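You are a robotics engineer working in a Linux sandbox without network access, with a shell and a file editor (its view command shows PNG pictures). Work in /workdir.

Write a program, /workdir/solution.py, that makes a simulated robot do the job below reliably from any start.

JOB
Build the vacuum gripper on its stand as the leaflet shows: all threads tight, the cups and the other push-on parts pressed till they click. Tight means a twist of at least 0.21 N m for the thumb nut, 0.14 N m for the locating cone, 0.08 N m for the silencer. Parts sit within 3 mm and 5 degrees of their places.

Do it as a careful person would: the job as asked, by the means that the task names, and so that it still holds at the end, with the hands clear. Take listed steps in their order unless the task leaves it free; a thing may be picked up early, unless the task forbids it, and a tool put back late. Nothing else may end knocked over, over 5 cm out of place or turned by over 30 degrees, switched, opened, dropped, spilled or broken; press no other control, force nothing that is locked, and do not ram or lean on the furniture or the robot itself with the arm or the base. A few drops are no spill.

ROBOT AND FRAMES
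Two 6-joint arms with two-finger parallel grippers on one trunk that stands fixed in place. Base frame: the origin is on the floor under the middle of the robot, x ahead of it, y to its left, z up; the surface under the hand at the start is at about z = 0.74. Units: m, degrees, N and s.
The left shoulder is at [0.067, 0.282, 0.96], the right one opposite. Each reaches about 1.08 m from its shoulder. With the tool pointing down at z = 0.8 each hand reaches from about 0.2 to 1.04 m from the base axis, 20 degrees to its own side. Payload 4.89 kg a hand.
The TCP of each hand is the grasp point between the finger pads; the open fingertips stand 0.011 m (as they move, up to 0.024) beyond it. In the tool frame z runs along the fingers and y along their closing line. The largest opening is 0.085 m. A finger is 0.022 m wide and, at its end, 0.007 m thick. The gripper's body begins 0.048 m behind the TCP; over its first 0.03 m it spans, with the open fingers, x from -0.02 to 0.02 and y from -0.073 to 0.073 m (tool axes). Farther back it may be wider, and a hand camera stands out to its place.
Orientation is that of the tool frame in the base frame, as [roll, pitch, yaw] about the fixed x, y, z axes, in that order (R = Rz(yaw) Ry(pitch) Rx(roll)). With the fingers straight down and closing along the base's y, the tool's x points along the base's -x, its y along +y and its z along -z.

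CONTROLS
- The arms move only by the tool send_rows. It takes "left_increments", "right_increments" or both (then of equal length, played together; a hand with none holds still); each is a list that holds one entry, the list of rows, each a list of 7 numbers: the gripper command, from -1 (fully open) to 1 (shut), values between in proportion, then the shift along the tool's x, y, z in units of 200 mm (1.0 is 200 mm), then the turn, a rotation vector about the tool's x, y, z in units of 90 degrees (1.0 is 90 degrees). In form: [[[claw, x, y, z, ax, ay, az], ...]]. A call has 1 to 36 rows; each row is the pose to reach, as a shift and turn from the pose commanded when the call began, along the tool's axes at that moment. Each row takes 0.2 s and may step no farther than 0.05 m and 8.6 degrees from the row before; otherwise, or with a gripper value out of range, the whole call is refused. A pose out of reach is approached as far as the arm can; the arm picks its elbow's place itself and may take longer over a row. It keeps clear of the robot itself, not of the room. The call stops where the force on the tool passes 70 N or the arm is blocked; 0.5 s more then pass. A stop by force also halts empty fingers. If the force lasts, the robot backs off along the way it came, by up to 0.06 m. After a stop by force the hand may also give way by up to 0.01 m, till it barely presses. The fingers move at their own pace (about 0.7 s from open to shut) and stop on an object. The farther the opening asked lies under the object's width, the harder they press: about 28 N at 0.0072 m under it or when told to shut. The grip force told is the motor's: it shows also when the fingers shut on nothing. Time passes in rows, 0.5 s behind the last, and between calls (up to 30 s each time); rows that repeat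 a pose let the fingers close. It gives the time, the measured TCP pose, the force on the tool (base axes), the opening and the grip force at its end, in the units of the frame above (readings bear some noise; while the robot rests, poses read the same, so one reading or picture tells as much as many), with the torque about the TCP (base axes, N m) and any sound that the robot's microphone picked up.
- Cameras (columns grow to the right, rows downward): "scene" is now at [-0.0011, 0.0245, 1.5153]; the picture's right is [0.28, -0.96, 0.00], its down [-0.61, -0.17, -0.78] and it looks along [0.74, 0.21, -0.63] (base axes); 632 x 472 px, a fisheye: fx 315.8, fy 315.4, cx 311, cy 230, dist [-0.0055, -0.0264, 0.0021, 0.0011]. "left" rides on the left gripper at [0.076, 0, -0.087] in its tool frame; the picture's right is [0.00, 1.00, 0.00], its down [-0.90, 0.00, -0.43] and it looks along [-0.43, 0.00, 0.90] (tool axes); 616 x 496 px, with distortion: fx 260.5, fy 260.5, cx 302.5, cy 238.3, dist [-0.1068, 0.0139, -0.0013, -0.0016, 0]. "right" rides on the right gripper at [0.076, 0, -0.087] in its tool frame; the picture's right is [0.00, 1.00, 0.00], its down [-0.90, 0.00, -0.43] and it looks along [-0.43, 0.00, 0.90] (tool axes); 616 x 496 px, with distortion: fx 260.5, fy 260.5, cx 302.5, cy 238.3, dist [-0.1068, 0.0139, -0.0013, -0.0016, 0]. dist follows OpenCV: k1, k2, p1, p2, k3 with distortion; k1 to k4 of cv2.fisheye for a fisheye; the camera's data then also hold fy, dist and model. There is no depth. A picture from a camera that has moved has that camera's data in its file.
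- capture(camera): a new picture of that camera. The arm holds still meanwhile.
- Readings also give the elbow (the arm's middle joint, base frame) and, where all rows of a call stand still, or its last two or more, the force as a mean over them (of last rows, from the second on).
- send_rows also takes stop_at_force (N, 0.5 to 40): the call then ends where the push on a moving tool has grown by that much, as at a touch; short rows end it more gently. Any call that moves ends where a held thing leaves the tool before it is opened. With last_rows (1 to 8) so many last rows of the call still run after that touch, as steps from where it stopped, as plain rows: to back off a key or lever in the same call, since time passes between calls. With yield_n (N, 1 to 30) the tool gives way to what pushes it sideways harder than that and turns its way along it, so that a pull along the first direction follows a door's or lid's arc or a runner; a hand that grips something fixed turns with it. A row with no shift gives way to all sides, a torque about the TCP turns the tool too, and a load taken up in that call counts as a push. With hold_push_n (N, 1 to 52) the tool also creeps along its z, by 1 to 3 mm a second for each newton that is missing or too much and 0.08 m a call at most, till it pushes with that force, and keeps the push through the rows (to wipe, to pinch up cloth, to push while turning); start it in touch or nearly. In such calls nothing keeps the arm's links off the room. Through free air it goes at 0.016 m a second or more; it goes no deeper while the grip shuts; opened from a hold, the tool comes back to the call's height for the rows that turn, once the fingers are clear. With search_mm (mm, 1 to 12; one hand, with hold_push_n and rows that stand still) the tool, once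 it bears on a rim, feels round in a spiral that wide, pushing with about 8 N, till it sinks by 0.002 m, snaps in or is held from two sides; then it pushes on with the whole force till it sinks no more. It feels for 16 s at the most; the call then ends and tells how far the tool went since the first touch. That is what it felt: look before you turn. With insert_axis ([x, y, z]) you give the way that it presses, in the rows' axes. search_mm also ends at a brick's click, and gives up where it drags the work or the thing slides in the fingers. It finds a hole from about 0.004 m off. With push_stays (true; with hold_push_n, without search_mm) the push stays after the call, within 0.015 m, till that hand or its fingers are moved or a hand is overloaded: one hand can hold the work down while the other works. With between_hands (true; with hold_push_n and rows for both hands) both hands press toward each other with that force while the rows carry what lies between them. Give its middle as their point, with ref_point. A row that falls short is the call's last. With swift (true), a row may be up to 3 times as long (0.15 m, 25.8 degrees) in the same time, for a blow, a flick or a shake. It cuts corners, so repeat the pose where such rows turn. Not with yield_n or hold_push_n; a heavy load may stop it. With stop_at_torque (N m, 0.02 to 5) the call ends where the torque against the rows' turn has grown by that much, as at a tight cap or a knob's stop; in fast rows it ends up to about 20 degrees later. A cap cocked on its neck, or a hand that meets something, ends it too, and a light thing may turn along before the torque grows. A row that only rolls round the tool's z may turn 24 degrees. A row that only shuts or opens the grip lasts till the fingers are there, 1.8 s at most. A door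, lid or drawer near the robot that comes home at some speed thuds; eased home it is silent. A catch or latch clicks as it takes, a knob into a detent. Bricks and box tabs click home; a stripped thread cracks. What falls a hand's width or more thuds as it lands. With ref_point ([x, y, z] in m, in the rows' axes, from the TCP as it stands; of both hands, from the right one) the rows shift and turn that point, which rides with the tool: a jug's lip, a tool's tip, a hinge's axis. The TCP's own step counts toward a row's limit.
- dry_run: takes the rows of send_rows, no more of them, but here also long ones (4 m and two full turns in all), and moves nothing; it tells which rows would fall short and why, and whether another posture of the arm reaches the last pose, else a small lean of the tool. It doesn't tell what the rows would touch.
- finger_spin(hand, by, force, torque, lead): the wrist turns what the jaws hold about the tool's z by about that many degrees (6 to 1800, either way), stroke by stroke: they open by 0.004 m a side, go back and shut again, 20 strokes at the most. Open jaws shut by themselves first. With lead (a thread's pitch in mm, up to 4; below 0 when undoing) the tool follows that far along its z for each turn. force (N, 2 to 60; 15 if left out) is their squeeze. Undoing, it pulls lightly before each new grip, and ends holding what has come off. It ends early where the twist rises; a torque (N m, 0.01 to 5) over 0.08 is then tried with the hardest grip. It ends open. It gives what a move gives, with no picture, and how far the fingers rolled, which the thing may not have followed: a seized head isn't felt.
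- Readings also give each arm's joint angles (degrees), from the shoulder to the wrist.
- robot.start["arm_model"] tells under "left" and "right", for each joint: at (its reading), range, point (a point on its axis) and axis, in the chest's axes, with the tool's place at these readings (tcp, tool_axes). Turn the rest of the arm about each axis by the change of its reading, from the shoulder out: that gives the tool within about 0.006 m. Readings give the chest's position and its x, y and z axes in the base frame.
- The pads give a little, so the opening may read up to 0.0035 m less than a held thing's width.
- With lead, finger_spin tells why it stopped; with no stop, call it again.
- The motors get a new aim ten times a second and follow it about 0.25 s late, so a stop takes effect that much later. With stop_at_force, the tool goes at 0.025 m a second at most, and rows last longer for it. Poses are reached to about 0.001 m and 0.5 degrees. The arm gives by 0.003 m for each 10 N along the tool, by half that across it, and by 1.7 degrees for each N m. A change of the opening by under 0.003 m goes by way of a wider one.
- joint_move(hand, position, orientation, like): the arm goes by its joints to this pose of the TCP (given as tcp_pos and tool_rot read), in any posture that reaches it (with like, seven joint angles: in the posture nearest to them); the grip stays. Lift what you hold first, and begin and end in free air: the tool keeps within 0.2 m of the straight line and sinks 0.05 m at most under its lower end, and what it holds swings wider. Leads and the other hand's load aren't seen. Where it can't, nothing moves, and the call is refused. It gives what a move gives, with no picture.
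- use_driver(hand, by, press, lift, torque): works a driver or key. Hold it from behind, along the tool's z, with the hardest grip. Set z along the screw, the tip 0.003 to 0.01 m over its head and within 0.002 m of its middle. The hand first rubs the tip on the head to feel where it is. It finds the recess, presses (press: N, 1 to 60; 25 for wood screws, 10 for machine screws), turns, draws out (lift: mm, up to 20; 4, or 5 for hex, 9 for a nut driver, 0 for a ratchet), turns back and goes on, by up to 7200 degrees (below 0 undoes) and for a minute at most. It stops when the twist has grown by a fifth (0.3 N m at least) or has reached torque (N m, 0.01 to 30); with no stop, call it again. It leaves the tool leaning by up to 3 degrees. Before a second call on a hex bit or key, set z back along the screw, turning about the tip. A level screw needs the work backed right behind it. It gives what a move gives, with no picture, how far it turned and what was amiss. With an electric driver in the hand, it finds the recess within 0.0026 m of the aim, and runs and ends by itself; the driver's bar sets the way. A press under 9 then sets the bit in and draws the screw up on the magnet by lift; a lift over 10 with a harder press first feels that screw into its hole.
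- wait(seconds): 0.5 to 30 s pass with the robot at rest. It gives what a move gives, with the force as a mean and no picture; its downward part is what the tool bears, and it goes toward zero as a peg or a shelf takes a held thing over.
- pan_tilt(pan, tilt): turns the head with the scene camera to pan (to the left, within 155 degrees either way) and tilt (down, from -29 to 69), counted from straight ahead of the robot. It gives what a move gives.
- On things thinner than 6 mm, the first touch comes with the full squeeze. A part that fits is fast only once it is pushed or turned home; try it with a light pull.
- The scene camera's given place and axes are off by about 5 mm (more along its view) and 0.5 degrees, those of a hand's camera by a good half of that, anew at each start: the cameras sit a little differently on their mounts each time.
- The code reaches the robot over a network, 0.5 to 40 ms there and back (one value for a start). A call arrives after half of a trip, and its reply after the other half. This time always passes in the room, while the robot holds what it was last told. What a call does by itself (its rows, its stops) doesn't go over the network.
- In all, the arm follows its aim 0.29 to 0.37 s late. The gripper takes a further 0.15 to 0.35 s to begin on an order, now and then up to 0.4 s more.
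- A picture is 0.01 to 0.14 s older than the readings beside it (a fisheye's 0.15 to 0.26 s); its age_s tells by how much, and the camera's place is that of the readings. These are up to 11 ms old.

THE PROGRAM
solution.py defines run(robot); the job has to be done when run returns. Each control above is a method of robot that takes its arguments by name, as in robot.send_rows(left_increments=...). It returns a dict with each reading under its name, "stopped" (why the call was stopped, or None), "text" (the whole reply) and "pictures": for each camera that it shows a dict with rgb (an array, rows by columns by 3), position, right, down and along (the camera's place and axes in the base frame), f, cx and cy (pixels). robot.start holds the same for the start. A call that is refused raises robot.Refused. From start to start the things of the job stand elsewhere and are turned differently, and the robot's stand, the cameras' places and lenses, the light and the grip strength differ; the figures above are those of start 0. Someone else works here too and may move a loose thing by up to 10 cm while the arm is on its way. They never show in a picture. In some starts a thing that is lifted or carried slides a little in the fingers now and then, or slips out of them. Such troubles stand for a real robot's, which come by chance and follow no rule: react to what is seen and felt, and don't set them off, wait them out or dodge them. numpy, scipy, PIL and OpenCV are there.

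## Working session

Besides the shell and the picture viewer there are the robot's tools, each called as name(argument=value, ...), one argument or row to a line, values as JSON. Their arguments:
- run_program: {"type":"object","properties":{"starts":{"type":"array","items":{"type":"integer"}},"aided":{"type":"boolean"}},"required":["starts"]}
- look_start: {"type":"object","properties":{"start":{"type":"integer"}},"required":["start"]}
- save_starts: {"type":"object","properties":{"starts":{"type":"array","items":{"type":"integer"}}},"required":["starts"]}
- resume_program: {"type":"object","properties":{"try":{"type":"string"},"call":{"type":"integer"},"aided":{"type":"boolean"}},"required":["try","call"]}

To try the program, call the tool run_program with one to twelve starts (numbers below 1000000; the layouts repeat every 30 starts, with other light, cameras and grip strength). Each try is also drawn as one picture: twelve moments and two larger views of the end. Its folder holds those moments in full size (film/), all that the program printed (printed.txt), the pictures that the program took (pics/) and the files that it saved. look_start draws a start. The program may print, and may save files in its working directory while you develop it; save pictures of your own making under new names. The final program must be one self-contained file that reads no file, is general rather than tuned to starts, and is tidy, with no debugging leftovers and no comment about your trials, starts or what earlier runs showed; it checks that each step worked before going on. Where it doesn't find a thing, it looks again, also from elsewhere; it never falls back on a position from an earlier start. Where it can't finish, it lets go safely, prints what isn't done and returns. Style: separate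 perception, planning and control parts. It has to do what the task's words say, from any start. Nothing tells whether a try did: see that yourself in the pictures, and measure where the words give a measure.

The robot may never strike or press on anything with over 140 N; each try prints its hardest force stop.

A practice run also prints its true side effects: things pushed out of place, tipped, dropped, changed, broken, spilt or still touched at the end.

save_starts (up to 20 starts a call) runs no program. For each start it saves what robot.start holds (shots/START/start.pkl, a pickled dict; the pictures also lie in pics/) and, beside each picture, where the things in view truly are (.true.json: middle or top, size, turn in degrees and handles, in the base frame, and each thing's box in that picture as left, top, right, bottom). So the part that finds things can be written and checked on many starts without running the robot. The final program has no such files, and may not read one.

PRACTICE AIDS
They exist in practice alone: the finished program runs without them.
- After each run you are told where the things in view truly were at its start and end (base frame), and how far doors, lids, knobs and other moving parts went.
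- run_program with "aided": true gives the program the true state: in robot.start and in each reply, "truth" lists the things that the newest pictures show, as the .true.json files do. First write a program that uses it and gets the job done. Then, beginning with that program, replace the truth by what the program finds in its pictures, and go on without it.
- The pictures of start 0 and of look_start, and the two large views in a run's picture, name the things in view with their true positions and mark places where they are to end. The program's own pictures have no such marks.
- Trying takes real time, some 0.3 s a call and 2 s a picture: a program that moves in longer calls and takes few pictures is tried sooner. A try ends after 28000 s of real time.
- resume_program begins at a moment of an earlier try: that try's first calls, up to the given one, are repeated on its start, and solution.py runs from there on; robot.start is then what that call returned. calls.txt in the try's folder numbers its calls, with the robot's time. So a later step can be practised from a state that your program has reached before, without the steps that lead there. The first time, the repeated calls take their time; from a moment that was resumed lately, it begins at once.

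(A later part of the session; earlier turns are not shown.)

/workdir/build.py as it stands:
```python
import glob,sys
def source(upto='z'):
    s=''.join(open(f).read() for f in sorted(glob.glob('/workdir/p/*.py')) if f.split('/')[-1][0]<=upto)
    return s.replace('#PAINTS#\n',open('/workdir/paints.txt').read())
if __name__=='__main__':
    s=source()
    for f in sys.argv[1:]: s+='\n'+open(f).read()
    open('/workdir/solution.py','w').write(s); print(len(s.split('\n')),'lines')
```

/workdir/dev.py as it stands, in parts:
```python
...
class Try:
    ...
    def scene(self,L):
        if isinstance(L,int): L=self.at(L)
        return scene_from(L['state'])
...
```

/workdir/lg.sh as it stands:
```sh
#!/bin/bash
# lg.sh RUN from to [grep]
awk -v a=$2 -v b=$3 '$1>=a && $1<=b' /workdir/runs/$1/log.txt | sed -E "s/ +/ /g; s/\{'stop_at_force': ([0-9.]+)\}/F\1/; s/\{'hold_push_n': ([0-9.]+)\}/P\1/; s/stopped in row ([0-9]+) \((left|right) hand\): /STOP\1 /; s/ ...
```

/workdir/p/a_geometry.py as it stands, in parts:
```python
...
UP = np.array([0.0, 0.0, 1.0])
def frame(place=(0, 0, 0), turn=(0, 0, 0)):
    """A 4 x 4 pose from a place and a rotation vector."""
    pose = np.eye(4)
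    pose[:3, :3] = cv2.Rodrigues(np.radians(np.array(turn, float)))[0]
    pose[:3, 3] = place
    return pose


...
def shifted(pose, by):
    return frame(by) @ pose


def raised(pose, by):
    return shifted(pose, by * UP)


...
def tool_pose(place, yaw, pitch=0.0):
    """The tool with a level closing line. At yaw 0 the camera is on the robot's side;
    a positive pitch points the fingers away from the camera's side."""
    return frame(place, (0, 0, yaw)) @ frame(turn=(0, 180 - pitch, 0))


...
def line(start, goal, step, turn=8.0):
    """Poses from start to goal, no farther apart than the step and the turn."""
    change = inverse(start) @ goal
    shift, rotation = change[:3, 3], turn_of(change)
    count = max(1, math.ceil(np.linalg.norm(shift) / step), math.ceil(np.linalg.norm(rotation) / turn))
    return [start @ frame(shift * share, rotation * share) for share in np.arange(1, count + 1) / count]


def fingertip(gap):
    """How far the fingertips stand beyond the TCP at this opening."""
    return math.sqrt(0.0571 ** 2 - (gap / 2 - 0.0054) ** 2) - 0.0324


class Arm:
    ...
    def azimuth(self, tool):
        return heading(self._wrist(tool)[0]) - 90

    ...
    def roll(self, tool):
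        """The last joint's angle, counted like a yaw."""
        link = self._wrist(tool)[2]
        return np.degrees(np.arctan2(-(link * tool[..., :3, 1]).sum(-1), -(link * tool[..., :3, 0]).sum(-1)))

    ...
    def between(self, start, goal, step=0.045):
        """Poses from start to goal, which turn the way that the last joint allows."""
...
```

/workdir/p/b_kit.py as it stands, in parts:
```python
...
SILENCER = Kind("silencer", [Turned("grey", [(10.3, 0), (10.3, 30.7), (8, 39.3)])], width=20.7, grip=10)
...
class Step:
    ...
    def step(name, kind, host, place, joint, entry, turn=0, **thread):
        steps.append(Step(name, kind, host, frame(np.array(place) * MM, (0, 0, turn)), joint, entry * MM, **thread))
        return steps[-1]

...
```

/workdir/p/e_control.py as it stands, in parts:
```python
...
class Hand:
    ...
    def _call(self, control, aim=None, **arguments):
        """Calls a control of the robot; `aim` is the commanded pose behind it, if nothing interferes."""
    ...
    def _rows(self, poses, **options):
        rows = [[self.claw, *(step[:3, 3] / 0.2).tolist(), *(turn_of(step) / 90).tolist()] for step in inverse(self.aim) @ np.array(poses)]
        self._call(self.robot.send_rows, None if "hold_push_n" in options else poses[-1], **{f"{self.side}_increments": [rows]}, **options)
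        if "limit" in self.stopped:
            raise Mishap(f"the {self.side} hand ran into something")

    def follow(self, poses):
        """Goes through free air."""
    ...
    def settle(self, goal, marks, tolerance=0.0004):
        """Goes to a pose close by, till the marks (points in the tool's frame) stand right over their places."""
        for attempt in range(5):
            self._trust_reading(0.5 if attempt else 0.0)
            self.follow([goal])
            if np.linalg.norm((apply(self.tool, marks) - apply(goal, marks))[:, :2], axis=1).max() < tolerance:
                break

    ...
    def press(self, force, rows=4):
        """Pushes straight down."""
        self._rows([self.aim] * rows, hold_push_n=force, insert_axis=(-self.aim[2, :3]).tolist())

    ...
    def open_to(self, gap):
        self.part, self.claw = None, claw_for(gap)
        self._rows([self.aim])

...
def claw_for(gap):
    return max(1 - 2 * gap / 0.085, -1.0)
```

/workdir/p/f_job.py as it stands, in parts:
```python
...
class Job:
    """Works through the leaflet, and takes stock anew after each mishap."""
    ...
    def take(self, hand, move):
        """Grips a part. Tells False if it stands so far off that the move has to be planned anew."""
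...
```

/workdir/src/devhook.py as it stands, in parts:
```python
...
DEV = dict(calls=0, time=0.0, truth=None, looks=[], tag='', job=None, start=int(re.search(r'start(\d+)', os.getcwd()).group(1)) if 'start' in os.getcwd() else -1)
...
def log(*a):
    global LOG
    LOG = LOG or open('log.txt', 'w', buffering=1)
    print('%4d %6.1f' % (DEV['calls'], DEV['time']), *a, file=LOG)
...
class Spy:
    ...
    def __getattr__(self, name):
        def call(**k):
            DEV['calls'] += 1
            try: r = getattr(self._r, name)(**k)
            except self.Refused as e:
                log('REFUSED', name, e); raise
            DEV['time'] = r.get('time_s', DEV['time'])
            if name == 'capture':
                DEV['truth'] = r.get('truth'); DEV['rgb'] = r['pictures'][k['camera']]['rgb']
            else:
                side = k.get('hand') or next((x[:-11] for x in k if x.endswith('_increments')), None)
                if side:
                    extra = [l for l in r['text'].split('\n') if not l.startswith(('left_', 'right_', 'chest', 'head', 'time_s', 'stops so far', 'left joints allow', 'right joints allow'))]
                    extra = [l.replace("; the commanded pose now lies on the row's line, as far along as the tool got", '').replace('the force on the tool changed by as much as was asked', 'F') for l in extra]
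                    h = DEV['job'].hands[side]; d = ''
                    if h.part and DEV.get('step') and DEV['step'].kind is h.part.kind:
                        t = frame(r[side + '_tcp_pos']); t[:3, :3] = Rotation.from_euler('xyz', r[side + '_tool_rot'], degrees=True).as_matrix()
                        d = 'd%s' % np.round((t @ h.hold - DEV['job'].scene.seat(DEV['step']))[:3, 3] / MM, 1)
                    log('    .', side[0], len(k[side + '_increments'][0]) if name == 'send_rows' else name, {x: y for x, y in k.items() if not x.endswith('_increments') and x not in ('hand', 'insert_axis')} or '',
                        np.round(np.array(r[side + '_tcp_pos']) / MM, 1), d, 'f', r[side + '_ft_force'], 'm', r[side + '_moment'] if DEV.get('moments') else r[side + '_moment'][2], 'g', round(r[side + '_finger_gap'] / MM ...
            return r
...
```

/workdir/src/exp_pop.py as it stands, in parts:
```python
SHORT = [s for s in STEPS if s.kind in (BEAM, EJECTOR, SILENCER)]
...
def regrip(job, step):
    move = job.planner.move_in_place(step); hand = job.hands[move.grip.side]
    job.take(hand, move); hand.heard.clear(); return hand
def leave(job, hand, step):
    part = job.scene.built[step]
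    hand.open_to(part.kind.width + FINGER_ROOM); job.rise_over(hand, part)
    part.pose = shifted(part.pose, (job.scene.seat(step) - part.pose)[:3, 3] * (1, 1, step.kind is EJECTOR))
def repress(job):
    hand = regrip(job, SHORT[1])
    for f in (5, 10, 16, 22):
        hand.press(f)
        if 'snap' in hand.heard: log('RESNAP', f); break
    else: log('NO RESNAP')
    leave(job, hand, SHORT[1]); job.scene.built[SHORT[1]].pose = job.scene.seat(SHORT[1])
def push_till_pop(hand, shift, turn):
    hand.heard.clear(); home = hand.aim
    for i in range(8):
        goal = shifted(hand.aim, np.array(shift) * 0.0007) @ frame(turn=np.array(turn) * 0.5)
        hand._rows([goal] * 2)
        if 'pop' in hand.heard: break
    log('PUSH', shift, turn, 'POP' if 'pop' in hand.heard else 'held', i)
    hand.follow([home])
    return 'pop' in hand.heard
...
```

```bash
cd /workdir; for s in 60 63; do echo == $s; grep -E -B2 "pop|PUSH|RESNAP|HEARD|finger_spin" runs/023_start$s/log.txt | grep -E "pop|PUSH|RESNAP|HEARD|finger_spin|hold_push|r 2 |l 2 " | sed -E "s/ +/ /g; s/(left|right) joints allow a turn about the tool.s z of: \[[^]]*\]//; s/\{'by.*\}//; s/\{'hold_push_n': ([0-9.]+)\}/P\1/; s/, / /g; s/the twist at the wrist rose to the torque asked for/TIGHT/" | cut -c1-180; done
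```

```text
== 60
 162 321.0 . l 4 P4 [855. 75.2 874.1] d[-0.6 -0.2 4.3] f [-0.9 0.4 0.8] m -0.02 g 21.1
 162 321.0 HEARD []
 165 324.2 . l 1 P4 [855.3 75.3 874.1] d[-0.3 -0. 4.3] f [-2.3 2.2 3.7] m [-0.06 0.07 0.02] g 21.1
 166 325.1 . l 1 P4 [855.3 75.4 874. ] d[-0.2 0.1 4.2] f [-0.9 1.8 3.8] m [-0.09 0.26 0.03] g 21.1
 167 326.0 . l 1 P4 [855.5 75.1 873.9] d[ 0.1 -0.2 4.1] f [-2.1 1.6 3.4] m [-0.05 0.14 0.02] g 21.1 heard: pop
 167 326.0 HEARD ['pop'] 60
 177 343.2 . l 4 P5 [855.5 50.5 842. ] f [-1.1 0.3 5.4] m [-0.02 0.06 -0.01] g 30.0 heard: snap
 177 343.2 RESNAP 5
 193 367.1 . l 1 P4 [854.9 74.2 874.1] d[ 0.4 -0.7 3.6] f [-4.1 -0.4 4.3] m [-0.05 0.2 -0.01] g 20.2
 194 367.9 . l 1 P4 [854.8 74.4 874. ] d[ 0.5 -0.7 3.5] f [-4.0 0.2 4.1] m [-0.03 0.19 -0.01] g 20.2
 195 369.3 . l 2 P4 [855. 74.6 873.9] d[ 0.7 -0.9 3.4] f [-3.9 0.7 3.0] m [0.03 0.08 0.01] g 20.2 heard: pop
 195 369.3 HEARD ['pop'] 195
 206 386.7 . l 4 P16 [855.6 51.3 840.7] f [-4.3 1.9 17.7] m [0.09 0.21 -0.02] g 30.0
 207 388.1 . l 4 P22 [855.6 51.3 840.7] f [-4.8 1.4 22.6] m [0.14 0.22 -0.01] g 30.0
 207 388.1 NO RESNAP
 235 423.3 . l 1 P4 [855.2 74.4 874.9] d[-0.5 -1.3 1.9] f [-1.1 0.0 4.9] m [0.03 0.07 0.0] g 20.9
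 236 424.2 . l 1 P4 [855.2 74.4 874.8] d[-0.5 -1.2 1.8] f [-0.4 -0.4 2.5] m [-0.02 0.01 0.01] g 20.9
 236 424.2 HEARD [] 495
 249 492.7 . l finger_spin  [855.5 75.5 873.3] f [-0.7 -0.6 -1.0] m [0.02 0.02 0.01] g 20.5 heard: pop fingers rolled: 571.0 strokes: 6 stopped: it has come off its thread and is s
 260 509.6 . l 4 P16 [855.5 50.3 841. ] f [-3.0 0.8 16.7] m [0.06 0.25 -0.02] g 30.1
 261 511.0 . l 4 P22 [855.5 50.3 840.9] f [-5.2 1.3 22.0] m [0.07 0.24 -0.03] g 30.1
 261 511.0 NO RESNAP
 273 543.5 . l finger_spin  [855.8 75.4 875.8] f [-1.1 0.7 0.2] m [0.02 -0.01 0.02] g 31.1 fingers rolled: 0.0 strokes: 2 stopped: TIGHT
 282 557.1 . l 2 [855.3 75.2 874.5] d[-0.3 -0.2 1.8] f [-2.8 -0.3 -0.1] m [0.04 -0.01 0.04] g 20.7
 283 558.2 . l 2 [856. 75.3 874.6] d[ 0.2 -0.1 1.9] f [-3.5 0.0 0.3] m [0.02 0.25 -0.01] g 20.7 heard: pop
 283 558.2 PUSH (1 0 0) (0 0 0) POP 1
 296 580.0 . l 4 P16 [855.1 50.7 841.8] f [-4.3 0.7 15.1] m [0.04 0.23 -0.02] g 30.3
 297 581.5 . l 4 P22 [855. 50.7 841.7] f [-5.2 2.3 22.3] m [0.06 0.25 -0.07] g 30.3
 297 581.5 NO RESNAP
 312 605.5 . l 2 [855.4 76.5 874.9] d[-0.2 0.7 1.8] f [0.7 -8.4 -0.9] m [-0.3 0.05 -0.03] g 20.8
 313 606.6 . l 2 [855.4 76.5 874.9] d[-0.2 0.7 1.8] f [-0.6 -7.3 0.3] m [-0.24 0.04 -0.08] g 20.8
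 314 607.7 . l 2 [855.1 77. 875. ] d[-0.4 1.1 1.9] f [1.5 -10.1 -0.1] m [-0.37 0.01 -0.03] g 20.8 heard: pop
 314 607.7 PUSH (0 1 0) (0 0 0) POP 7
 328 630.4 . l 4 P16 [855.5 50.5 842.3] f [-5.6 1.5 16.3] m [0.04 0.3 -0.03] g 30.2
 329 631.9 . l 4 P22 [855.4 50.5 842.2] f [-7.1 2.3 21.9] m [0.02 0.27 -0.04] g 30.2
 329 631.9 NO RESNAP
 345 657.0 . l 2 [855.5 75.4 877.7] d[ 0.4 -0.4 5.3] f [-1.1 -0.8 -7.5] m [0.08 0.06 0.03] g 20.8
 346 658.0 . l 2 [855.5 75.4 877.7] d[ 0.4 -0.4 5.3] f [-0.7 -0.6 -7.2] m [0.07 0.03 0.02] g 20.8
 346 658.0 PUSH (0 0 1) (0 0 0) held 7
 357 672.6 . l 2 [855.9 74.8 876.6] d[-0. -0. 2.4] f [-2.2 -0.7 0.2] m [-0.23 0.31 -0.09] g 20.9
 358 673.7 . l 2 [855.8 74.8 876.6] d[-0. 0. 2.4] f [-1.7 -1.7 0.0] m [-0.31 0.32 0.03] g 20.9
 359 674.9 . l 2 [855.3 74.7 877. ] d[-0.2 0.2 2.8] f [-2.6 -1.6 1.3] m [-0.33 0.22 0.03] g 20.9 heard: pop
 359 674.9 PUSH (0 0 0) (1 0 0) POP 3
 373 697.8 . l 4 P16 [855.3 50.1 841.8] f [-5.2 1.6 16.5] m [0.11 0.29 0.0] g 29.9
 374 699.3 . l 4 P22 [855.3 50.1 841.8] f [-8.0 1.5 22.7] m [0.1 0.3 -0.01] g 29.9
 374 699.3 NO RESNAP
== 63
 231 427.4 . r 4 P4 [855.2 -24.5 877.7] d[0.2 0.5 5.6] f [-0.5 -0.3 -1.5] m -0.01 g 20.7
 231 427.4 HEARD []
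 232 428.8 . r 4 P4 [855. -24.4 876.3] d[0. 0.6 4.2] f [-1.0 -0.1 2.7] m [0.01 0.03 -0.03] g 20.7
 233 429.7 . r 1 P4 [855. -24.5 876.2] d[0. 0.7 4.1] f [1.2 0.2 3.1] m [-0.26 0.1 0.04] g 20.7
 234 430.5 . r 1 P4 [855.3 -24.6 876.1] d[0.4 0.8 4. ] f [-0.8 0.6 3.0] m [-0.27 0.08 0.03] g 20.7 heard: pop
 234 430.5 HEARD ['pop'] 30
 245 446.0 . r 4 P16 [854.5 -50.1 839.7] f [-2.0 1.2 15.7] m [-0.07 0.19 0.02] g 29.9
 246 447.4 . r 4 P22 [854.5 -50.1 839.7] f [-2.2 1.5 23.2] m [-0.12 0.29 -0.04] g 29.9
 246 447.4 NO RESNAP
 259 464.3 . r 1 P4 [854.7 -25.6 876.5] d[ 0.2 -0.2 3.8] f [0.0 3.4 3.8] m [0.17 -0.01 0.01] g 20.3
 260 465.2 . r 1 P4 [854.7 -25.7 876.5] d[ 0.2 -0.2 3.8] f [-0.5 2.2 5.0] m [0.01 -0.01 0.01] g 20.3
 261 466.0 . r 1 P4 [854.8 -26. 876.3] d[ 0.3 -0.6 3.6] f [0.1 3.2 2.8] m [0.05 -0.04 0.02] g 20.3 heard: pop
 261 466.0 HEARD ['pop'] 120
 270 477.5 . r 4 P5 [854.7 -50.4 842.6] f [-0.3 0.5 5.4] m [-0.02 0.05 0.01] g 30.0 heard: snap
 270 477.5 RESNAP 5
 282 493.1 . r 2 P4 [854.8 -25.3 873. ] d[0.1 0.1 3.2] f [-1.2 -2.2 2.7] m [-0.08 0.09 0.0] g 20.1
 283 494.0 . r 1 P4 [855. -25.2 872.9] d[0.4 0.2 3.1] f [-3.5 -1.1 5.4] m [0.0 0.11 -0.04] g 20.1
 284 494.8 . r 1 P4 [854.7 -25.2 872.8] d[0.3 0.2 3. ] f [-0.4 -1.5 3.4] m [-0.05 0.09 0.02] g 20.1 heard: pop
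 284 494.8 HEARD ['pop'] 210
 296 510.3 . r 4 P16 [854.4 -49.6 841.5] f [0.2 -1.1 16.6] m [-0.04 0.15 -0.07] g 30.1
 297 511.8 . r 4 P22 [854.4 -49.6 841.5] f [-0.5 -0.7 22.4] m [-0.06 0.21 -0.07] g 30.1
 297 511.8 NO RESNAP
 308 586.4 . r finger_spin  [855. -24.8 873.1] f [-0.1 1.2 -0.1] m [0.0 0.01 0.0] g 20.7 heard: pop fingers rolled: 850.0 strokes: 7 stopped: it has come off its thread and is stil
 319 603.4 . r 4 P16 [855.1 -49.4 842.2] f [-3.0 0.0 15.3] m [-0.05 0.23 0.07] g 30.0
 320 604.8 . r 4 P22 [855.1 -49.4 842.2] f [-3.9 -1.2 22.7] m [-0.11 0.35 0.03] g 30.0
 320 604.8 NO RESNAP
 331 633.0 . r finger_spin  [854.2 -25.1 876.5] f [-0.7 0.2 0.3] m [0.02 0.03 0.0] g 31.1 heard: pop fingers rolled: 1.0 strokes: 2 stopped: TIGHT
 342 648.2 . r 4 P16 [854.8 -50.6 840.9] f [-2.1 -1.5 15.6] m [-0.04 0.22 0.01] g 30.0
 343 649.6 . r 4 P22 [854.8 -50.6 840.9] f [-3.7 -2.7 21.7] m [-0.1 0.34 -0.01] g 30.0
 343 649.6 NO RESNAP
 354 674.9 . r finger_spin  [854.8 -24.4 875.5] f [-0.4 -1.1 1.0] m [0.02 0.0 -0.02] g 20.8 heard: pop fingers rolled: 0.0 strokes: 2 stopped: it has come off its thread and is sti
 367 691.4 . r 4 P16 [854.6 -50.6 841. ] f [-0.3 -1.1 16.8] m [-0.09 0.14 0.01] g 29.9
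 368 692.9 . r 4 P22 [854.6 -50.6 841. ] f [-1.6 -2.0 20.9] m [-0.13 0.2 0.0] g 29.9
 368 692.9 NO RESNAP
 379 717.9 . r finger_spin  [854.2 -25.4 876.1] f [0.7 0.0 -0.3] m [-0.01 -0.02 -0.06] g 20.9 heard: pop fingers rolled: 0.0 strokes: 2 stopped: it has come off its thread and is s
 391 733.4 . r 4 P16 [854.9 -50. 842.4] f [-2.5 0.1 15.0] m [-0.04 0.22 0.02] g 30.1
 392 734.8 . r 4 P22 [854.9 -50. 842.4] f [-4.6 -1.1 22.2] m [-0.02 0.33 -0.02] g 30.1
 392 734.8 NO RESNAP
 401 748.7 . r 2 [854.6 -25. 875.1] d[0. 0.2 3. ] f [-0.6 -0.6 -0.4] m [-0.06 0.01 -0.11] g 20.7
 402 749.7 . r 2 [854.7 -24.9 875.1] d[0.1 0.3 3. ] f [-2.5 -1.2 -0.6] m [0.0 0.04 -0.07] g 20.7
 403 750.8 . r 2 [855.5 -24.7 875.1] d[0.7 0.5 3. ] f [-2.9 -0.6 -0.5] m [0.0 0.17 -0.07] g 20.7 heard: pop
 403 750.8 PUSH (1 0 0) (0 0 0) POP 2
 415 767.6 . r 4 P16 [854.7 -49. 842.5] f [-1.9 -1.8 16.6] m [-0.05 0.18 -0.02] g 29.8
 416 769.0 . r 4 P22 [854.7 -49. 842.5] f [-2.9 -0.9 21.7] m [0.0 0.32 0.01] g 29.8
 416 769.0 NO RESNAP
 430 788.1 . r 2 [854.4 -23.8 875.9] d[0.6 1.1 2.8] f [-0.9 -7.1 0.8] m [-0.12 -0.03 -0.02] g 20.9
 431 789.1 . r 2 [854.4 -23.7 876. ] d[0.6 1.1 2.9] f [-0.6 -7.7 0.2] m [-0.16 0.0 -0.01] g 20.9
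 432 790.1 . r 2 [854.4 -23.1 876.1] d[0.6 1.4 3. ] f [-1.2 -8.2 1.3] m [-0.27 0.13 -0.02] g 20.9 heard: pop
 432 790.1 PUSH (0 1 0) (0 0 0) POP 7
 444 807.0 . r 4 P16 [854.8 -51.2 842.5] f [-2.1 -2.2 15.6] m [-0.06 0.19 -0.04] g 29.7
 445 808.4 . r 4 P22 [854.8 -51.2 842.5] f [-3.2 -2.5 22.2] m [-0.05 0.28 -0.02] g 29.7
 445 808.4 NO RESNAP
 460 828.5 . r 2 [855.5 -25.1 878.3] d[0.9 0.2 4.3] f [-0.4 0.6 -7.5] m [0.2 0.05 -0.03] g 20.9
 461 829.6 . r 2 [855.8 -25.3 879.9] d[1.2 0. 5.9] f [0.1 -0.3 -7.2] m [0.21 0.06 -0.06] g 20.9
 461 829.6 PUSH (0 0 1) (0 0 0) held 7
 471 842.4 . r 2 [854.6 -24.7 877.5] d[0.1 0.2 3.3] f [2.2 0.5 0.9] m [-0.2 0.01 0.01] g 20.9
 472 843.4 . r 2 [854.5 -24.9 877.7] d[-0. 0.3 3.5] f [1.4 1.6 2.0] m [-0.33 0.01 -0.01] g 20.9
 473 844.5 . r 2 [854.1 -24.8 878. ] d[-0.2 0.7 3.8] f [-1.3 -0.3 1.9] m [-0.3 0.15 -0.04] g 20.9 heard: pop
 473 844.5 PUSH (0 0 0) (1 0 0) POP 2
 485 861.4 . r 4 P16 [855.3 -49.6 842.2] f [-3.5 -1.2 14.9] m [-0.07 0.17 0.0] g 30.1
 486 862.9 . r 4 P22 [855.3 -49.6 842.2] f [-3.8 -1.7 22.6] m [-0.07 0.26 -0.02] g 30.1
 486 862.9 NO RESNAP
```

```bash
cd /workdir; for s in 60 63; do echo == $s; grep -E "heard" runs/023_start$s/log.txt | sed -E "s/ +/ /g; s/(left|right) joints allow a turn about the tool.s z of: \[[^]]*\]//; s/\{'by.*\}//; s/\{'hold_push_n': ([0-9.]+)\}/P\1/; s/, / /g; s/the twist at the wrist rose to the torque asked for/TIGHT/" | cut -c1-140; done; ./lg.sh 023_start60 195 208; ./lg.sh 023_start60 162 167;  ./lg.sh 023_start60 186 195
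```

```text
== 60
 122 251.2 . l 4 P9 [855.5 49.3 840.3] d[0.7 0.1 0.7] f [-1.2 0.2 7.6] m 0.01 g 30.2 heard: snap
 167 326.0 . l 1 P4 [855.5 75.1 873.9] d[ 0.1 -0.2 4.1] f [-2.1 1.6 3.4] m [-0.05 0.14 0.02] g 21.1 heard: pop
 177 343.2 . l 4 P5 [855.5 50.5 842. ] f [-1.1 0.3 5.4] m [-0.02 0.06 -0.01] g 30.0 heard: snap
 195 369.3 . l 2 P4 [855. 74.6 873.9] d[ 0.7 -0.9 3.4] f [-3.9 0.7 3.0] m [0.03 0.08 0.01] g 20.2 heard: pop
 203 382.2 . l 1 [855.6 51.3 840.7] f [-0.9 1.4 -0.2] m [0.12 0.03 -0.01] g 30.0 heard: snap
 249 492.7 . l finger_spin  [855.5 75.5 873.3] f [-0.7 -0.6 -1.0] m [0.02 0.02 0.01] g 20.5 heard: pop fingers rolled: 571.0 strokes: 6 stop
 257 505.1 . l 1 [855.6 50.3 841. ] f [-2.8 -0.6 -0.1] m [0.05 0.06 -0.05] g 30.1 heard: snap
 283 558.2 . l 2 [856. 75.3 874.6] d[ 0.2 -0.1 1.9] f [-3.5 0.0 0.3] m [0.02 0.25 -0.01] g 20.7 heard: pop
 293 575.6 . l 1 [855.1 50.7 841.8] f [-1.4 -0.2 0.3] m [0.01 0.01 -0.06] g 30.3 heard: snap
 314 607.7 . l 2 [855.1 77. 875. ] d[-0.4 1.1 1.9] f [1.5 -10.1 -0.1] m [-0.37 0.01 -0.03] g 20.8 heard: pop
 325 625.9 . l 1 [855.5 50.5 842.3] f [-2.3 -0.1 -0.5] m [-0.03 0.1 -0.04] g 30.2 heard: snap
 359 674.9 . l 2 [855.3 74.7 877. ] d[-0.2 0.2 2.8] f [-2.6 -1.6 1.3] m [-0.33 0.22 0.03] g 20.9 heard: pop
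 370 693.3 . l 1 [855.3 50.1 841.8] f [-5.0 0.1 1.3] m [0.0 0.05 0.01] g 29.9 heard: snap
== 63
 194 370.9 . r 4 P5 [854.7 -59.1 843.4] d[-0.7 -0.7 0.9] f [0.9 0.2 2.5] m -0.02 g 29.9 heard: snap
 234 430.5 . r 1 P4 [855.3 -24.6 876.1] d[0.4 0.8 4. ] f [-0.8 0.6 3.0] m [-0.27 0.08 0.03] g 20.7 heard: pop
 242 441.7 . r 1 [854.5 -50. 839.7] f [1.5 0.5 0.2] m [0.0 0.03 0.0] g 29.9 heard: snap
 261 466.0 . r 1 P4 [854.8 -26. 876.3] d[ 0.3 -0.6 3.6] f [0.1 3.2 2.8] m [0.05 -0.04 0.02] g 20.3 heard: pop
 270 477.5 . r 4 P5 [854.7 -50.4 842.6] f [-0.3 0.5 5.4] m [-0.02 0.05 0.01] g 30.0 heard: snap
 284 494.8 . r 1 P4 [854.7 -25.2 872.8] d[0.3 0.2 3. ] f [-0.4 -1.5 3.4] m [-0.05 0.09 0.02] g 20.1 heard: pop
 293 506.0 . r 1 [854.4 -49.6 841.5] f [4.1 0.9 0.3] m [0.02 -0.04 -0.05] g 30.1 heard: snap
 308 586.4 . r finger_spin  [855. -24.8 873.1] f [-0.1 1.2 -0.1] m [0.0 0.01 0.0] g 20.7 heard: pop fingers rolled: 850.0 strokes: 7 stopped
 316 599.1 . r 1 [855.1 -49.4 842.2] f [-1.8 1.4 1.2] m [0.05 0.05 -0.01] g 30.0 heard: snap
 331 633.0 . r finger_spin  [854.2 -25.1 876.5] f [-0.7 0.2 0.3] m [0.02 0.03 0.0] g 31.1 heard: pop fingers rolled: 1.0 strokes: 2 stopped:
 339 643.9 . r 1 [854.8 -50.6 840.9] f [0.3 -0.5 0.3] m [0.02 -0.02 0.02] g 30.0 heard: snap
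 354 674.9 . r finger_spin  [854.8 -24.4 875.5] f [-0.4 -1.1 1.0] m [0.02 0.0 -0.02] g 20.8 heard: pop fingers rolled: 0.0 strokes: 2 stoppe
 364 687.1 . r 1 [854.6 -50.6 841. ] f [2.6 -0.9 0.5] m [-0.01 -0.08 0.05] g 29.9 heard: snap
 379 717.9 . r finger_spin  [854.2 -25.4 876.1] f [0.7 0.0 -0.3] m [-0.01 -0.02 -0.06] g 20.9 heard: pop fingers rolled: 0.0 strokes: 2 stop
 388 729.1 . r 1 [854.9 -50. 842.4] f [-1.7 1.6 1.2] m [0.0 -0.01 -0.02] g 30.1 heard: snap
 403 750.8 . r 2 [855.5 -24.7 875.1] d[0.7 0.5 3. ] f [-2.9 -0.6 -0.5] m [0.0 0.17 -0.07] g 20.7 heard: pop
 412 763.3 . r 1 [854.7 -49. 842.6] f [1.7 -0.1 0.7] m [0.04 -0.04 0.0] g 29.8 heard: snap
 432 790.1 . r 2 [854.4 -23.1 876.1] d[0.6 1.4 3. ] f [-1.2 -8.2 1.3] m [-0.27 0.13 -0.02] g 20.9 heard: pop
 441 802.7 . r 1 [854.8 -51.2 842.5] f [1.6 -1.4 0.8] m [0.02 -0.04 0.01] g 29.7 heard: snap
 473 844.5 . r 2 [854.1 -24.8 878. ] d[-0.2 0.7 3.8] f [-1.3 -0.3 1.9] m [-0.3 0.15 -0.04] g 20.9 heard: pop
 482 857.1 . r 1 [855.3 -49.6 842.2] f [-1.3 -2.2 -0.5] m [0.0 0.0 0.01] g 30.1 heard: snap
 195 369.3 . l 2 P4 d[ 0.7 -0.9 3.4] f [-3.9 0.7 3.0] m [0.03 0.08 0.01] g 20.2 heard: pop
 195 369.3 HEARD ['pop'] 195
 196 371.0 . l 1 [855.1 74.6 874. ] f [-0.8 -0.4 -0.2] m [-0.03 0.01 -0.01] g 29.4
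 197 372.1 . l 2 [854.6 73.7 910.9] f [-0.5 0.2 0.0] m [0.01 -0.02 -0.04] g 29.4
 197 372.1 take ejector [856. 50. 811.] tilt 0 'left' 0 False False) cost 0.0 to ejector
 198 376.6 . l 17 [856. 50.2 878.1] f [0.1 -0.5 0.1] m [0.01 -0.03 0.01] g 39.0
 201 378.6 . l 1 [856.1 50.2 878.2] f [-0.5 0.4 0.0] m [0.0 0.0 0.01] g 39.0
 202 380.9 . l 8 F4 [855.8 51.2 840.4] f [-0.7 -0.4 0.0] m [0.0 0.0 -0.01] g 39.0
 202 380.9 close moved [0. 0. 0.] tb [ 0.5 -0.5] foot -0 yaw -90.0/-90.0 tilt 0
 203 382.2 . l 1 [855.6 51.3 840.7] f [-0.9 1.4 -0.2] m [0.12 0.03 -0.01] g 30.0 heard: snap
 204 383.7 . l 4 P5 [855.6 51.3 840.7] f [-1.3 0.1 5.7] m [0.06 0.11 -0.02] g 30.0
 205 385.2 . l 4 P10 [855.6 51.3 840.7] f [-2.1 0.6 9.6] m [0.11 0.11 0.01] g 30.0
 206 386.7 . l 4 P16 [855.6 51.3 840.7] f [-4.3 1.9 17.7] m [0.09 0.21 -0.02] g 30.0
 207 388.1 . l 4 P22 [855.6 51.3 840.7] f [-4.8 1.4 22.6] m [0.14 0.22 -0.01] g 30.0
 207 388.1 NO RESNAP
 208 390.3 . l 1 [855.6 51.3 840.6] f [0.3 -0.1 0.4] m [-0.01 -0.02 0.0] g 39.6
 162 321.0 . l 4 P4 d[-0.6 -0.2 4.3] f [-0.9 0.4 0.8] m -0.02 g 21.1
 162 321.0 HEARD []
 163 322.5 . l 4 P4 d[-0.6 -0.2 4.3] f [-5.5 3.7 5.3] m [0.18 -0.02 -0.03] g 21.1
 164 323.4 . l 1 P4 d[-0.5 -0.1 4.3] f [-2.0 1.9 3.9] m [0.0 -0.01 0.01] g 21.1
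 165 324.2 . l 1 P4 d[-0.3 -0. 4.3] f [-2.3 2.2 3.7] m [-0.06 0.07 0.02] g 21.1
 166 325.1 . l 1 P4 d[-0.2 0.1 4.2] f [-0.9 1.8 3.8] m [-0.09 0.26 0.03] g 21.1
 167 326.0 . l 1 P4 d[ 0.1 -0.2 4.1] f [-2.1 1.6 3.4] m [-0.05 0.14 0.02] g 21.1 heard: pop
 167 326.0 HEARD ['pop'] 60
 186 360.5 . l 1 [856.3 74.4 874.6] f [-1.3 -1.0 -0.2] m [0.0 -0.01 -0.02] g 20.2
 187 361.4 . l 1 P4 d[ 0. -0.1 4. ] f [0.1 0.2 4.3] m [-0.01 0.07 0.02] g 20.2
 188 362.4 . l 1 P4 d[-0.1 -0.4 3.9] f [-1.8 -1.2 3.8] m [0.0 0.08 0.03] g 20.2
 189 363.2 . l 1 P4 d[ 0. -0.4 3.8] f [-1.8 -0.4 3.5] m [-0.02 0.06 0.02] g 20.2
 190 364.1 . l 1 P4 d[ 0.2 -0.4 3.8] f [-5.1 0.3 4.2] m [0.01 0.06 0.04] g 20.2
 191 365.0 . l 1 P4 d[ 0.4 -0.5 3.7] f [-4.8 1.4 4.5] m [-0.03 0.02 -0.01] g 20.2
 192 365.9 . l 1 P4 d[ 0.4 -0.6 3.6] f [-5.3 -0.5 4.0] m [0.02 0.12 0.03] g 20.2
 193 367.1 . l 1 P4 d[ 0.4 -0.7 3.6] f [-4.1 -0.4 4.3] m [-0.05 0.2 -0.01] g 20.2
 194 367.9 . l 1 P4 d[ 0.5 -0.7 3.5] f [-4.0 0.2 4.1] m [-0.03 0.19 -0.01] g 20.2
 195 369.3 . l 2 P4 d[ 0.7 -0.9 3.4] f [-3.9 0.7 3.0] m [0.03 0.08 0.01] g 20.2 heard: pop
 195 369.3 HEARD ['pop'] 195
```

```bash
cd /workdir
sed -i "s/'g', round(r\[side + '_finger_gap'\] \/ MM, 1), \*extra)/'g', round(r[side + '_finger_gap'] \/ MM, 1), *([] if not DEV.get('moments') else ['N', r[side + '_gripper_force']]), *extra)/" src/devhook.py
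python - <<'EOF'
s=open('/workdir/src/exp_pop.py').read()
s=s[:s.index('def push_till_pop')]
s=s.replace("    job.take(hand, move); hand.heard.clear(); return hand","    hand.heard.clear(); job.take(hand, move); return hand").replace("        hand.press(f)\n        if 'snap' in hand.heard: log('RESNAP', f); break","        if 'snap' in hand.heard: log('RESNAP', f); break\n        hand.press(f)")
s+='''
def foot_moment(job, hand, n=2):
    out = []
    for _ in range(n):
        r = hand._call(hand.robot.wait, hand.aim, seconds=0.5)
        F, m = np.array(r[hand.side + '_ft_force']), np.array(r[hand.side + '_moment'])
        out.append([*F, *(m + np.cross(hand.tool[:3, 3] - job.scene.seat(SHORT[1])[:3, 3], F))[:2], m[2]])
    return np.round(np.mean(out, 0), 2)
def stroke(job, hand, v, by, tighten=False):
    opts = {2: dict(hold_push_n=10), 3: dict(yield_n=1)}.get(v, {})
    hand.claw = claw_for(0.0207 - 0.0072 * 15 / 28)
    hand._rows([hand.aim] * (8 if v == 3 else 5), **(opts if v == 3 else {}))
    if v == 3: hand.aim = hand.tool
    if v == 2: hand.press(10)
    a = foot_moment(job, hand); phase = 'close' if 'pop' in hand.heard else ''
    if v == 4:
        for _ in range(3):
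            if np.hypot(*a[:2]) > 1.2: hand._rows([shifted(hand.aim, a[:3] * (1, 1, 0) * 0.0002)]); a = foot_moment(job, hand)
    if tighten: hand._rows(line(hand.aim, hand.aim @ frame(turn=(0, 0, by)), 1, 2.5), stop_at_torque=0.1, **(opts if v == 2 else {}))
    else: hand._rows(line(hand.aim, hand.aim @ frame(turn=(0, 0, by)), 1, 15), **opts)
    stopped = hand.stopped
    if v == 3: hand.aim = hand.tool
    b = foot_moment(job, hand, 4 if tighten else 2); phase = phase or ('roll' if 'pop' in hand.heard else '')
    hand.open_to(0.029); phase = phase or ('open' if 'pop' in hand.heard else '')
    log('STROKE v', v, by, phase and 'POP ' + phase or 'ok', a, b, 'stop' if stopped else '', round(hand.arm.roll(hand.tool)))
    return phase, stopped
def hover(job, hand, step, v):
    seat = job.scene.seat(step); yaw = hand.arm.azimuth(hand.aim)
    tool = tool_pose(seat[:3, 3] + ((0.01 if v in (0, 2) else 0.022) + fingertip(0.0207)) * UP, yaw)
    if hand.aim[2, 3] > tool[2, 3] + 0.015: hand.follow(hand.arm.between(hand.aim, raised(tool, 0.04)))
    hand.follow(hand.arm.between(hand.aim, tool)); hand.settle(tool, [(0, 0, 0)]); hand.heard.clear()
_fasten = Job.fasten
def fasten(self, hand, step):
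    if step.kind is not SILENCER: return _fasten(self, hand, step)
    DEV['moments'] = True
    log('HEARD', hand.heard); hand.press(3); hand.roll(25, 10, hold_push_n=3); hand.open_to(0.029); log('HEARD', hand.heard)
    def mend():
        if 'pop' in hand.heard: leave(self, hand, step); repress(self); hand.open_to(0.029)
    for attempt in range(4):
        mend(); hover(self, hand, step, 0)
        r = hand._call(hand.robot.finger_spin, hand=hand.side, by=1800, lead=1.0, torque=0.05, force=10); hand.claw = claw_for(hand.gap)
        if 'pop' not in hand.heard: break
    for attempt in range(15):
        v = attempt % 5
        for by, tighten in ((-130, False), (110, False), (60, True)):
            mend(); hover(self, hand, step, v)
            stroke(self, hand, v, by, tighten)
    mend(); leave(self, hand, step)
Job.fasten = fasten
'''
open('/workdir/src/exp_pop.py','w').write(s)
EOF
python build.py src/devhook.py src/exp_pop.py
```

```text
1822 lines
```

run_program(
  starts=[60,62],
  aided=true,
)

```text
start 60: the program ran to its end; ended at 1274 s after 759 calls; force stops 0; side effects: none; picture: runs/024_start60/film.png
truly, at the start (base frame, m): gripper beam middle [0.886, 0.223, 0.766], turned 28.0 degrees; cross arm middle [0.819, 0.397, 0.766], turned -89.0 degrees; coil spring middle [0.754, -0.093, 0.752], turned -35.0 degrees; coil spring middle [0.746, 0.023, 0.752], turned 106.0 degrees; cross arm middle [0.88, 0.476, 0.766], turned 101.0 degrees; coil spring middle [0.753, -0.054, 0.752], turned -11.0 degrees; coil spring middle [0.809, -0.096, 0.752], turned 6.0 degrees; thumb nut middle [0.764, -0.37, 0.75], turned -78.0 degrees; locating cone middle [0.825, -0.391, 0.775], turned 2.0 degrees; bellows cup middle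 [1.022, -0.104, 0.755], turned 116.0 degrees; bellows cup middle [1.003, -0.225, 0.755], turned -47.0 degrees; thumb nut middle [0.966, -0.047, 0.75], turned -74.0 degrees; locating cone middle [0.908, -0.133, 0.775], turned 163.0 degrees; bellows cup middle [0.645, -0.359, 0.755], turned -123.0 degrees; bellows cup middle [0.704, -0.094, 0.755], turned 91.0 degrees; vacuum ejector middle [0.696, -0.247, 0.759], turned 118.0 degrees
truly, at the end (base frame, m): gripper beam middle [0.855, 0.05, 0.811], turned -90.0 degrees; cross arm middle [0.819, 0.397, 0.766], turned -89.0 degrees; coil spring middle [0.754, -0.093, 0.752], turned -35.0 degrees; coil spring middle [0.746, 0.023, 0.752], turned 106.0 degrees; cross arm middle [0.88, 0.476, 0.766], turned 101.0 degrees; coil spring middle [0.753, -0.054, 0.752], turned -11.0 degrees; coil spring middle [0.809, -0.096, 0.752], turned 6.0 degrees; thumb nut middle [0.764, -0.37, 0.75], turned -78.0 degrees; locating cone middle [0.825, -0.391, 0.775], turned 2.0 degrees; bellows cup middle [1.022, -0.104, 0.755], turned 116.0 degrees; bellows cup middle [1.003, -0.225, 0.755], turned -47.0 degrees; thumb nut middle [0.966, -0.047, 0.75], turned -74.0 degrees; locating cone middle [0.908, -0.133, 0.775], turned 163.0 degrees; bellows cup middle [0.645, -0.359, 0.755], turned -123.0 degrees; bellows cup middle [0.704, -0.094, 0.755], turned 91.0 degrees; vacuum ejector middle [0.855, 0.05, 0.83], turned -89.0 degrees
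Taking stock again, because the fingers did not close on the silencer as they should.
The gripper is built.

start 62: the program ran to its end; ended at 1083 s after 646 calls; force stops 0; side effects: none; picture: runs/024_start62/film.png
truly, at the start (base frame, m): gripper beam middle [0.853, 0.17, 0.766], turned -21.0 degrees; cross arm middle [0.755, 0.357, 0.766], turned 75.0 degrees; coil spring middle [0.656, 0.009, 0.752], turned 58.0 degrees; coil spring middle [0.703, -0.008, 0.752], turned -157.0 degrees; cross arm middle [0.767, 0.449, 0.766], turned 83.0 degrees; coil spring middle [0.651, -0.117, 0.752], turned -112.0 degrees; coil spring middle [0.911, -0.223, 0.752], turned 173.0 degrees; thumb nut middle [0.934, -0.382, 0.75], turned -29.0 degrees; locating cone middle [0.754, -0.519, 0.775], turned -121.0 degrees; bellows cup middle [0.731, -0.583, 0.755], turned -164.0 degrees; bellows cup middle [1.049, -0.347, 0.755], turned 118.0 degrees; thumb nut middle [0.956, -0.228, 0.75], turned 148.0 degrees; locating cone middle [1.09, -0.451, 0.775], turned -98.0 degrees; bellows cup middle [0.808, -0.18, 0.755], turned -106.0 degrees; bellows cup middle [0.7, -0.106, 0.755], turned -164.0 degrees; vacuum ejector middle [0.853, -0.43, 0.759], turned -69.0 degrees
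truly, at the end (base frame, m): gripper beam middle [0.855, -0.05, 0.811], turned -90.0 degrees; cross arm middle [0.755, 0.357, 0.766], turned 75.0 degrees; coil spring middle [0.656, 0.009, 0.752], turned 58.0 degrees; coil spring middle [0.703, -0.008, 0.752], turned -157.0 degrees; cross arm middle [0.767, 0.449, 0.766], turned 83.0 degrees; coil spring middle [0.651, -0.117, 0.752], turned -112.0 degrees; coil spring middle [0.911, -0.223, 0.752], turned 173.0 degrees; thumb nut middle [0.934, -0.382, 0.75], turned -29.0 degrees; locating cone middle [0.754, -0.519, 0.775], turned -121.0 degrees; bellows cup middle [0.731, -0.583, 0.755], turned -164.0 degrees; bellows cup middle [1.049, -0.347, 0.755], turned 118.0 degrees; locating cone middle [1.09, -0.451, 0.775], turned -98.0 degrees; bellows cup middle [0.808, -0.18, 0.755], turned -106.0 degrees; bellows cup middle [0.7, -0.106, 0.755], turned -164.0 degrees; vacuum ejector middle [0.855, -0.05, 0.83], turned -90.0 degrees; silencer middle [0.856, -0.025, 0.859], turned 22.0 degrees
The gripper is built.
```

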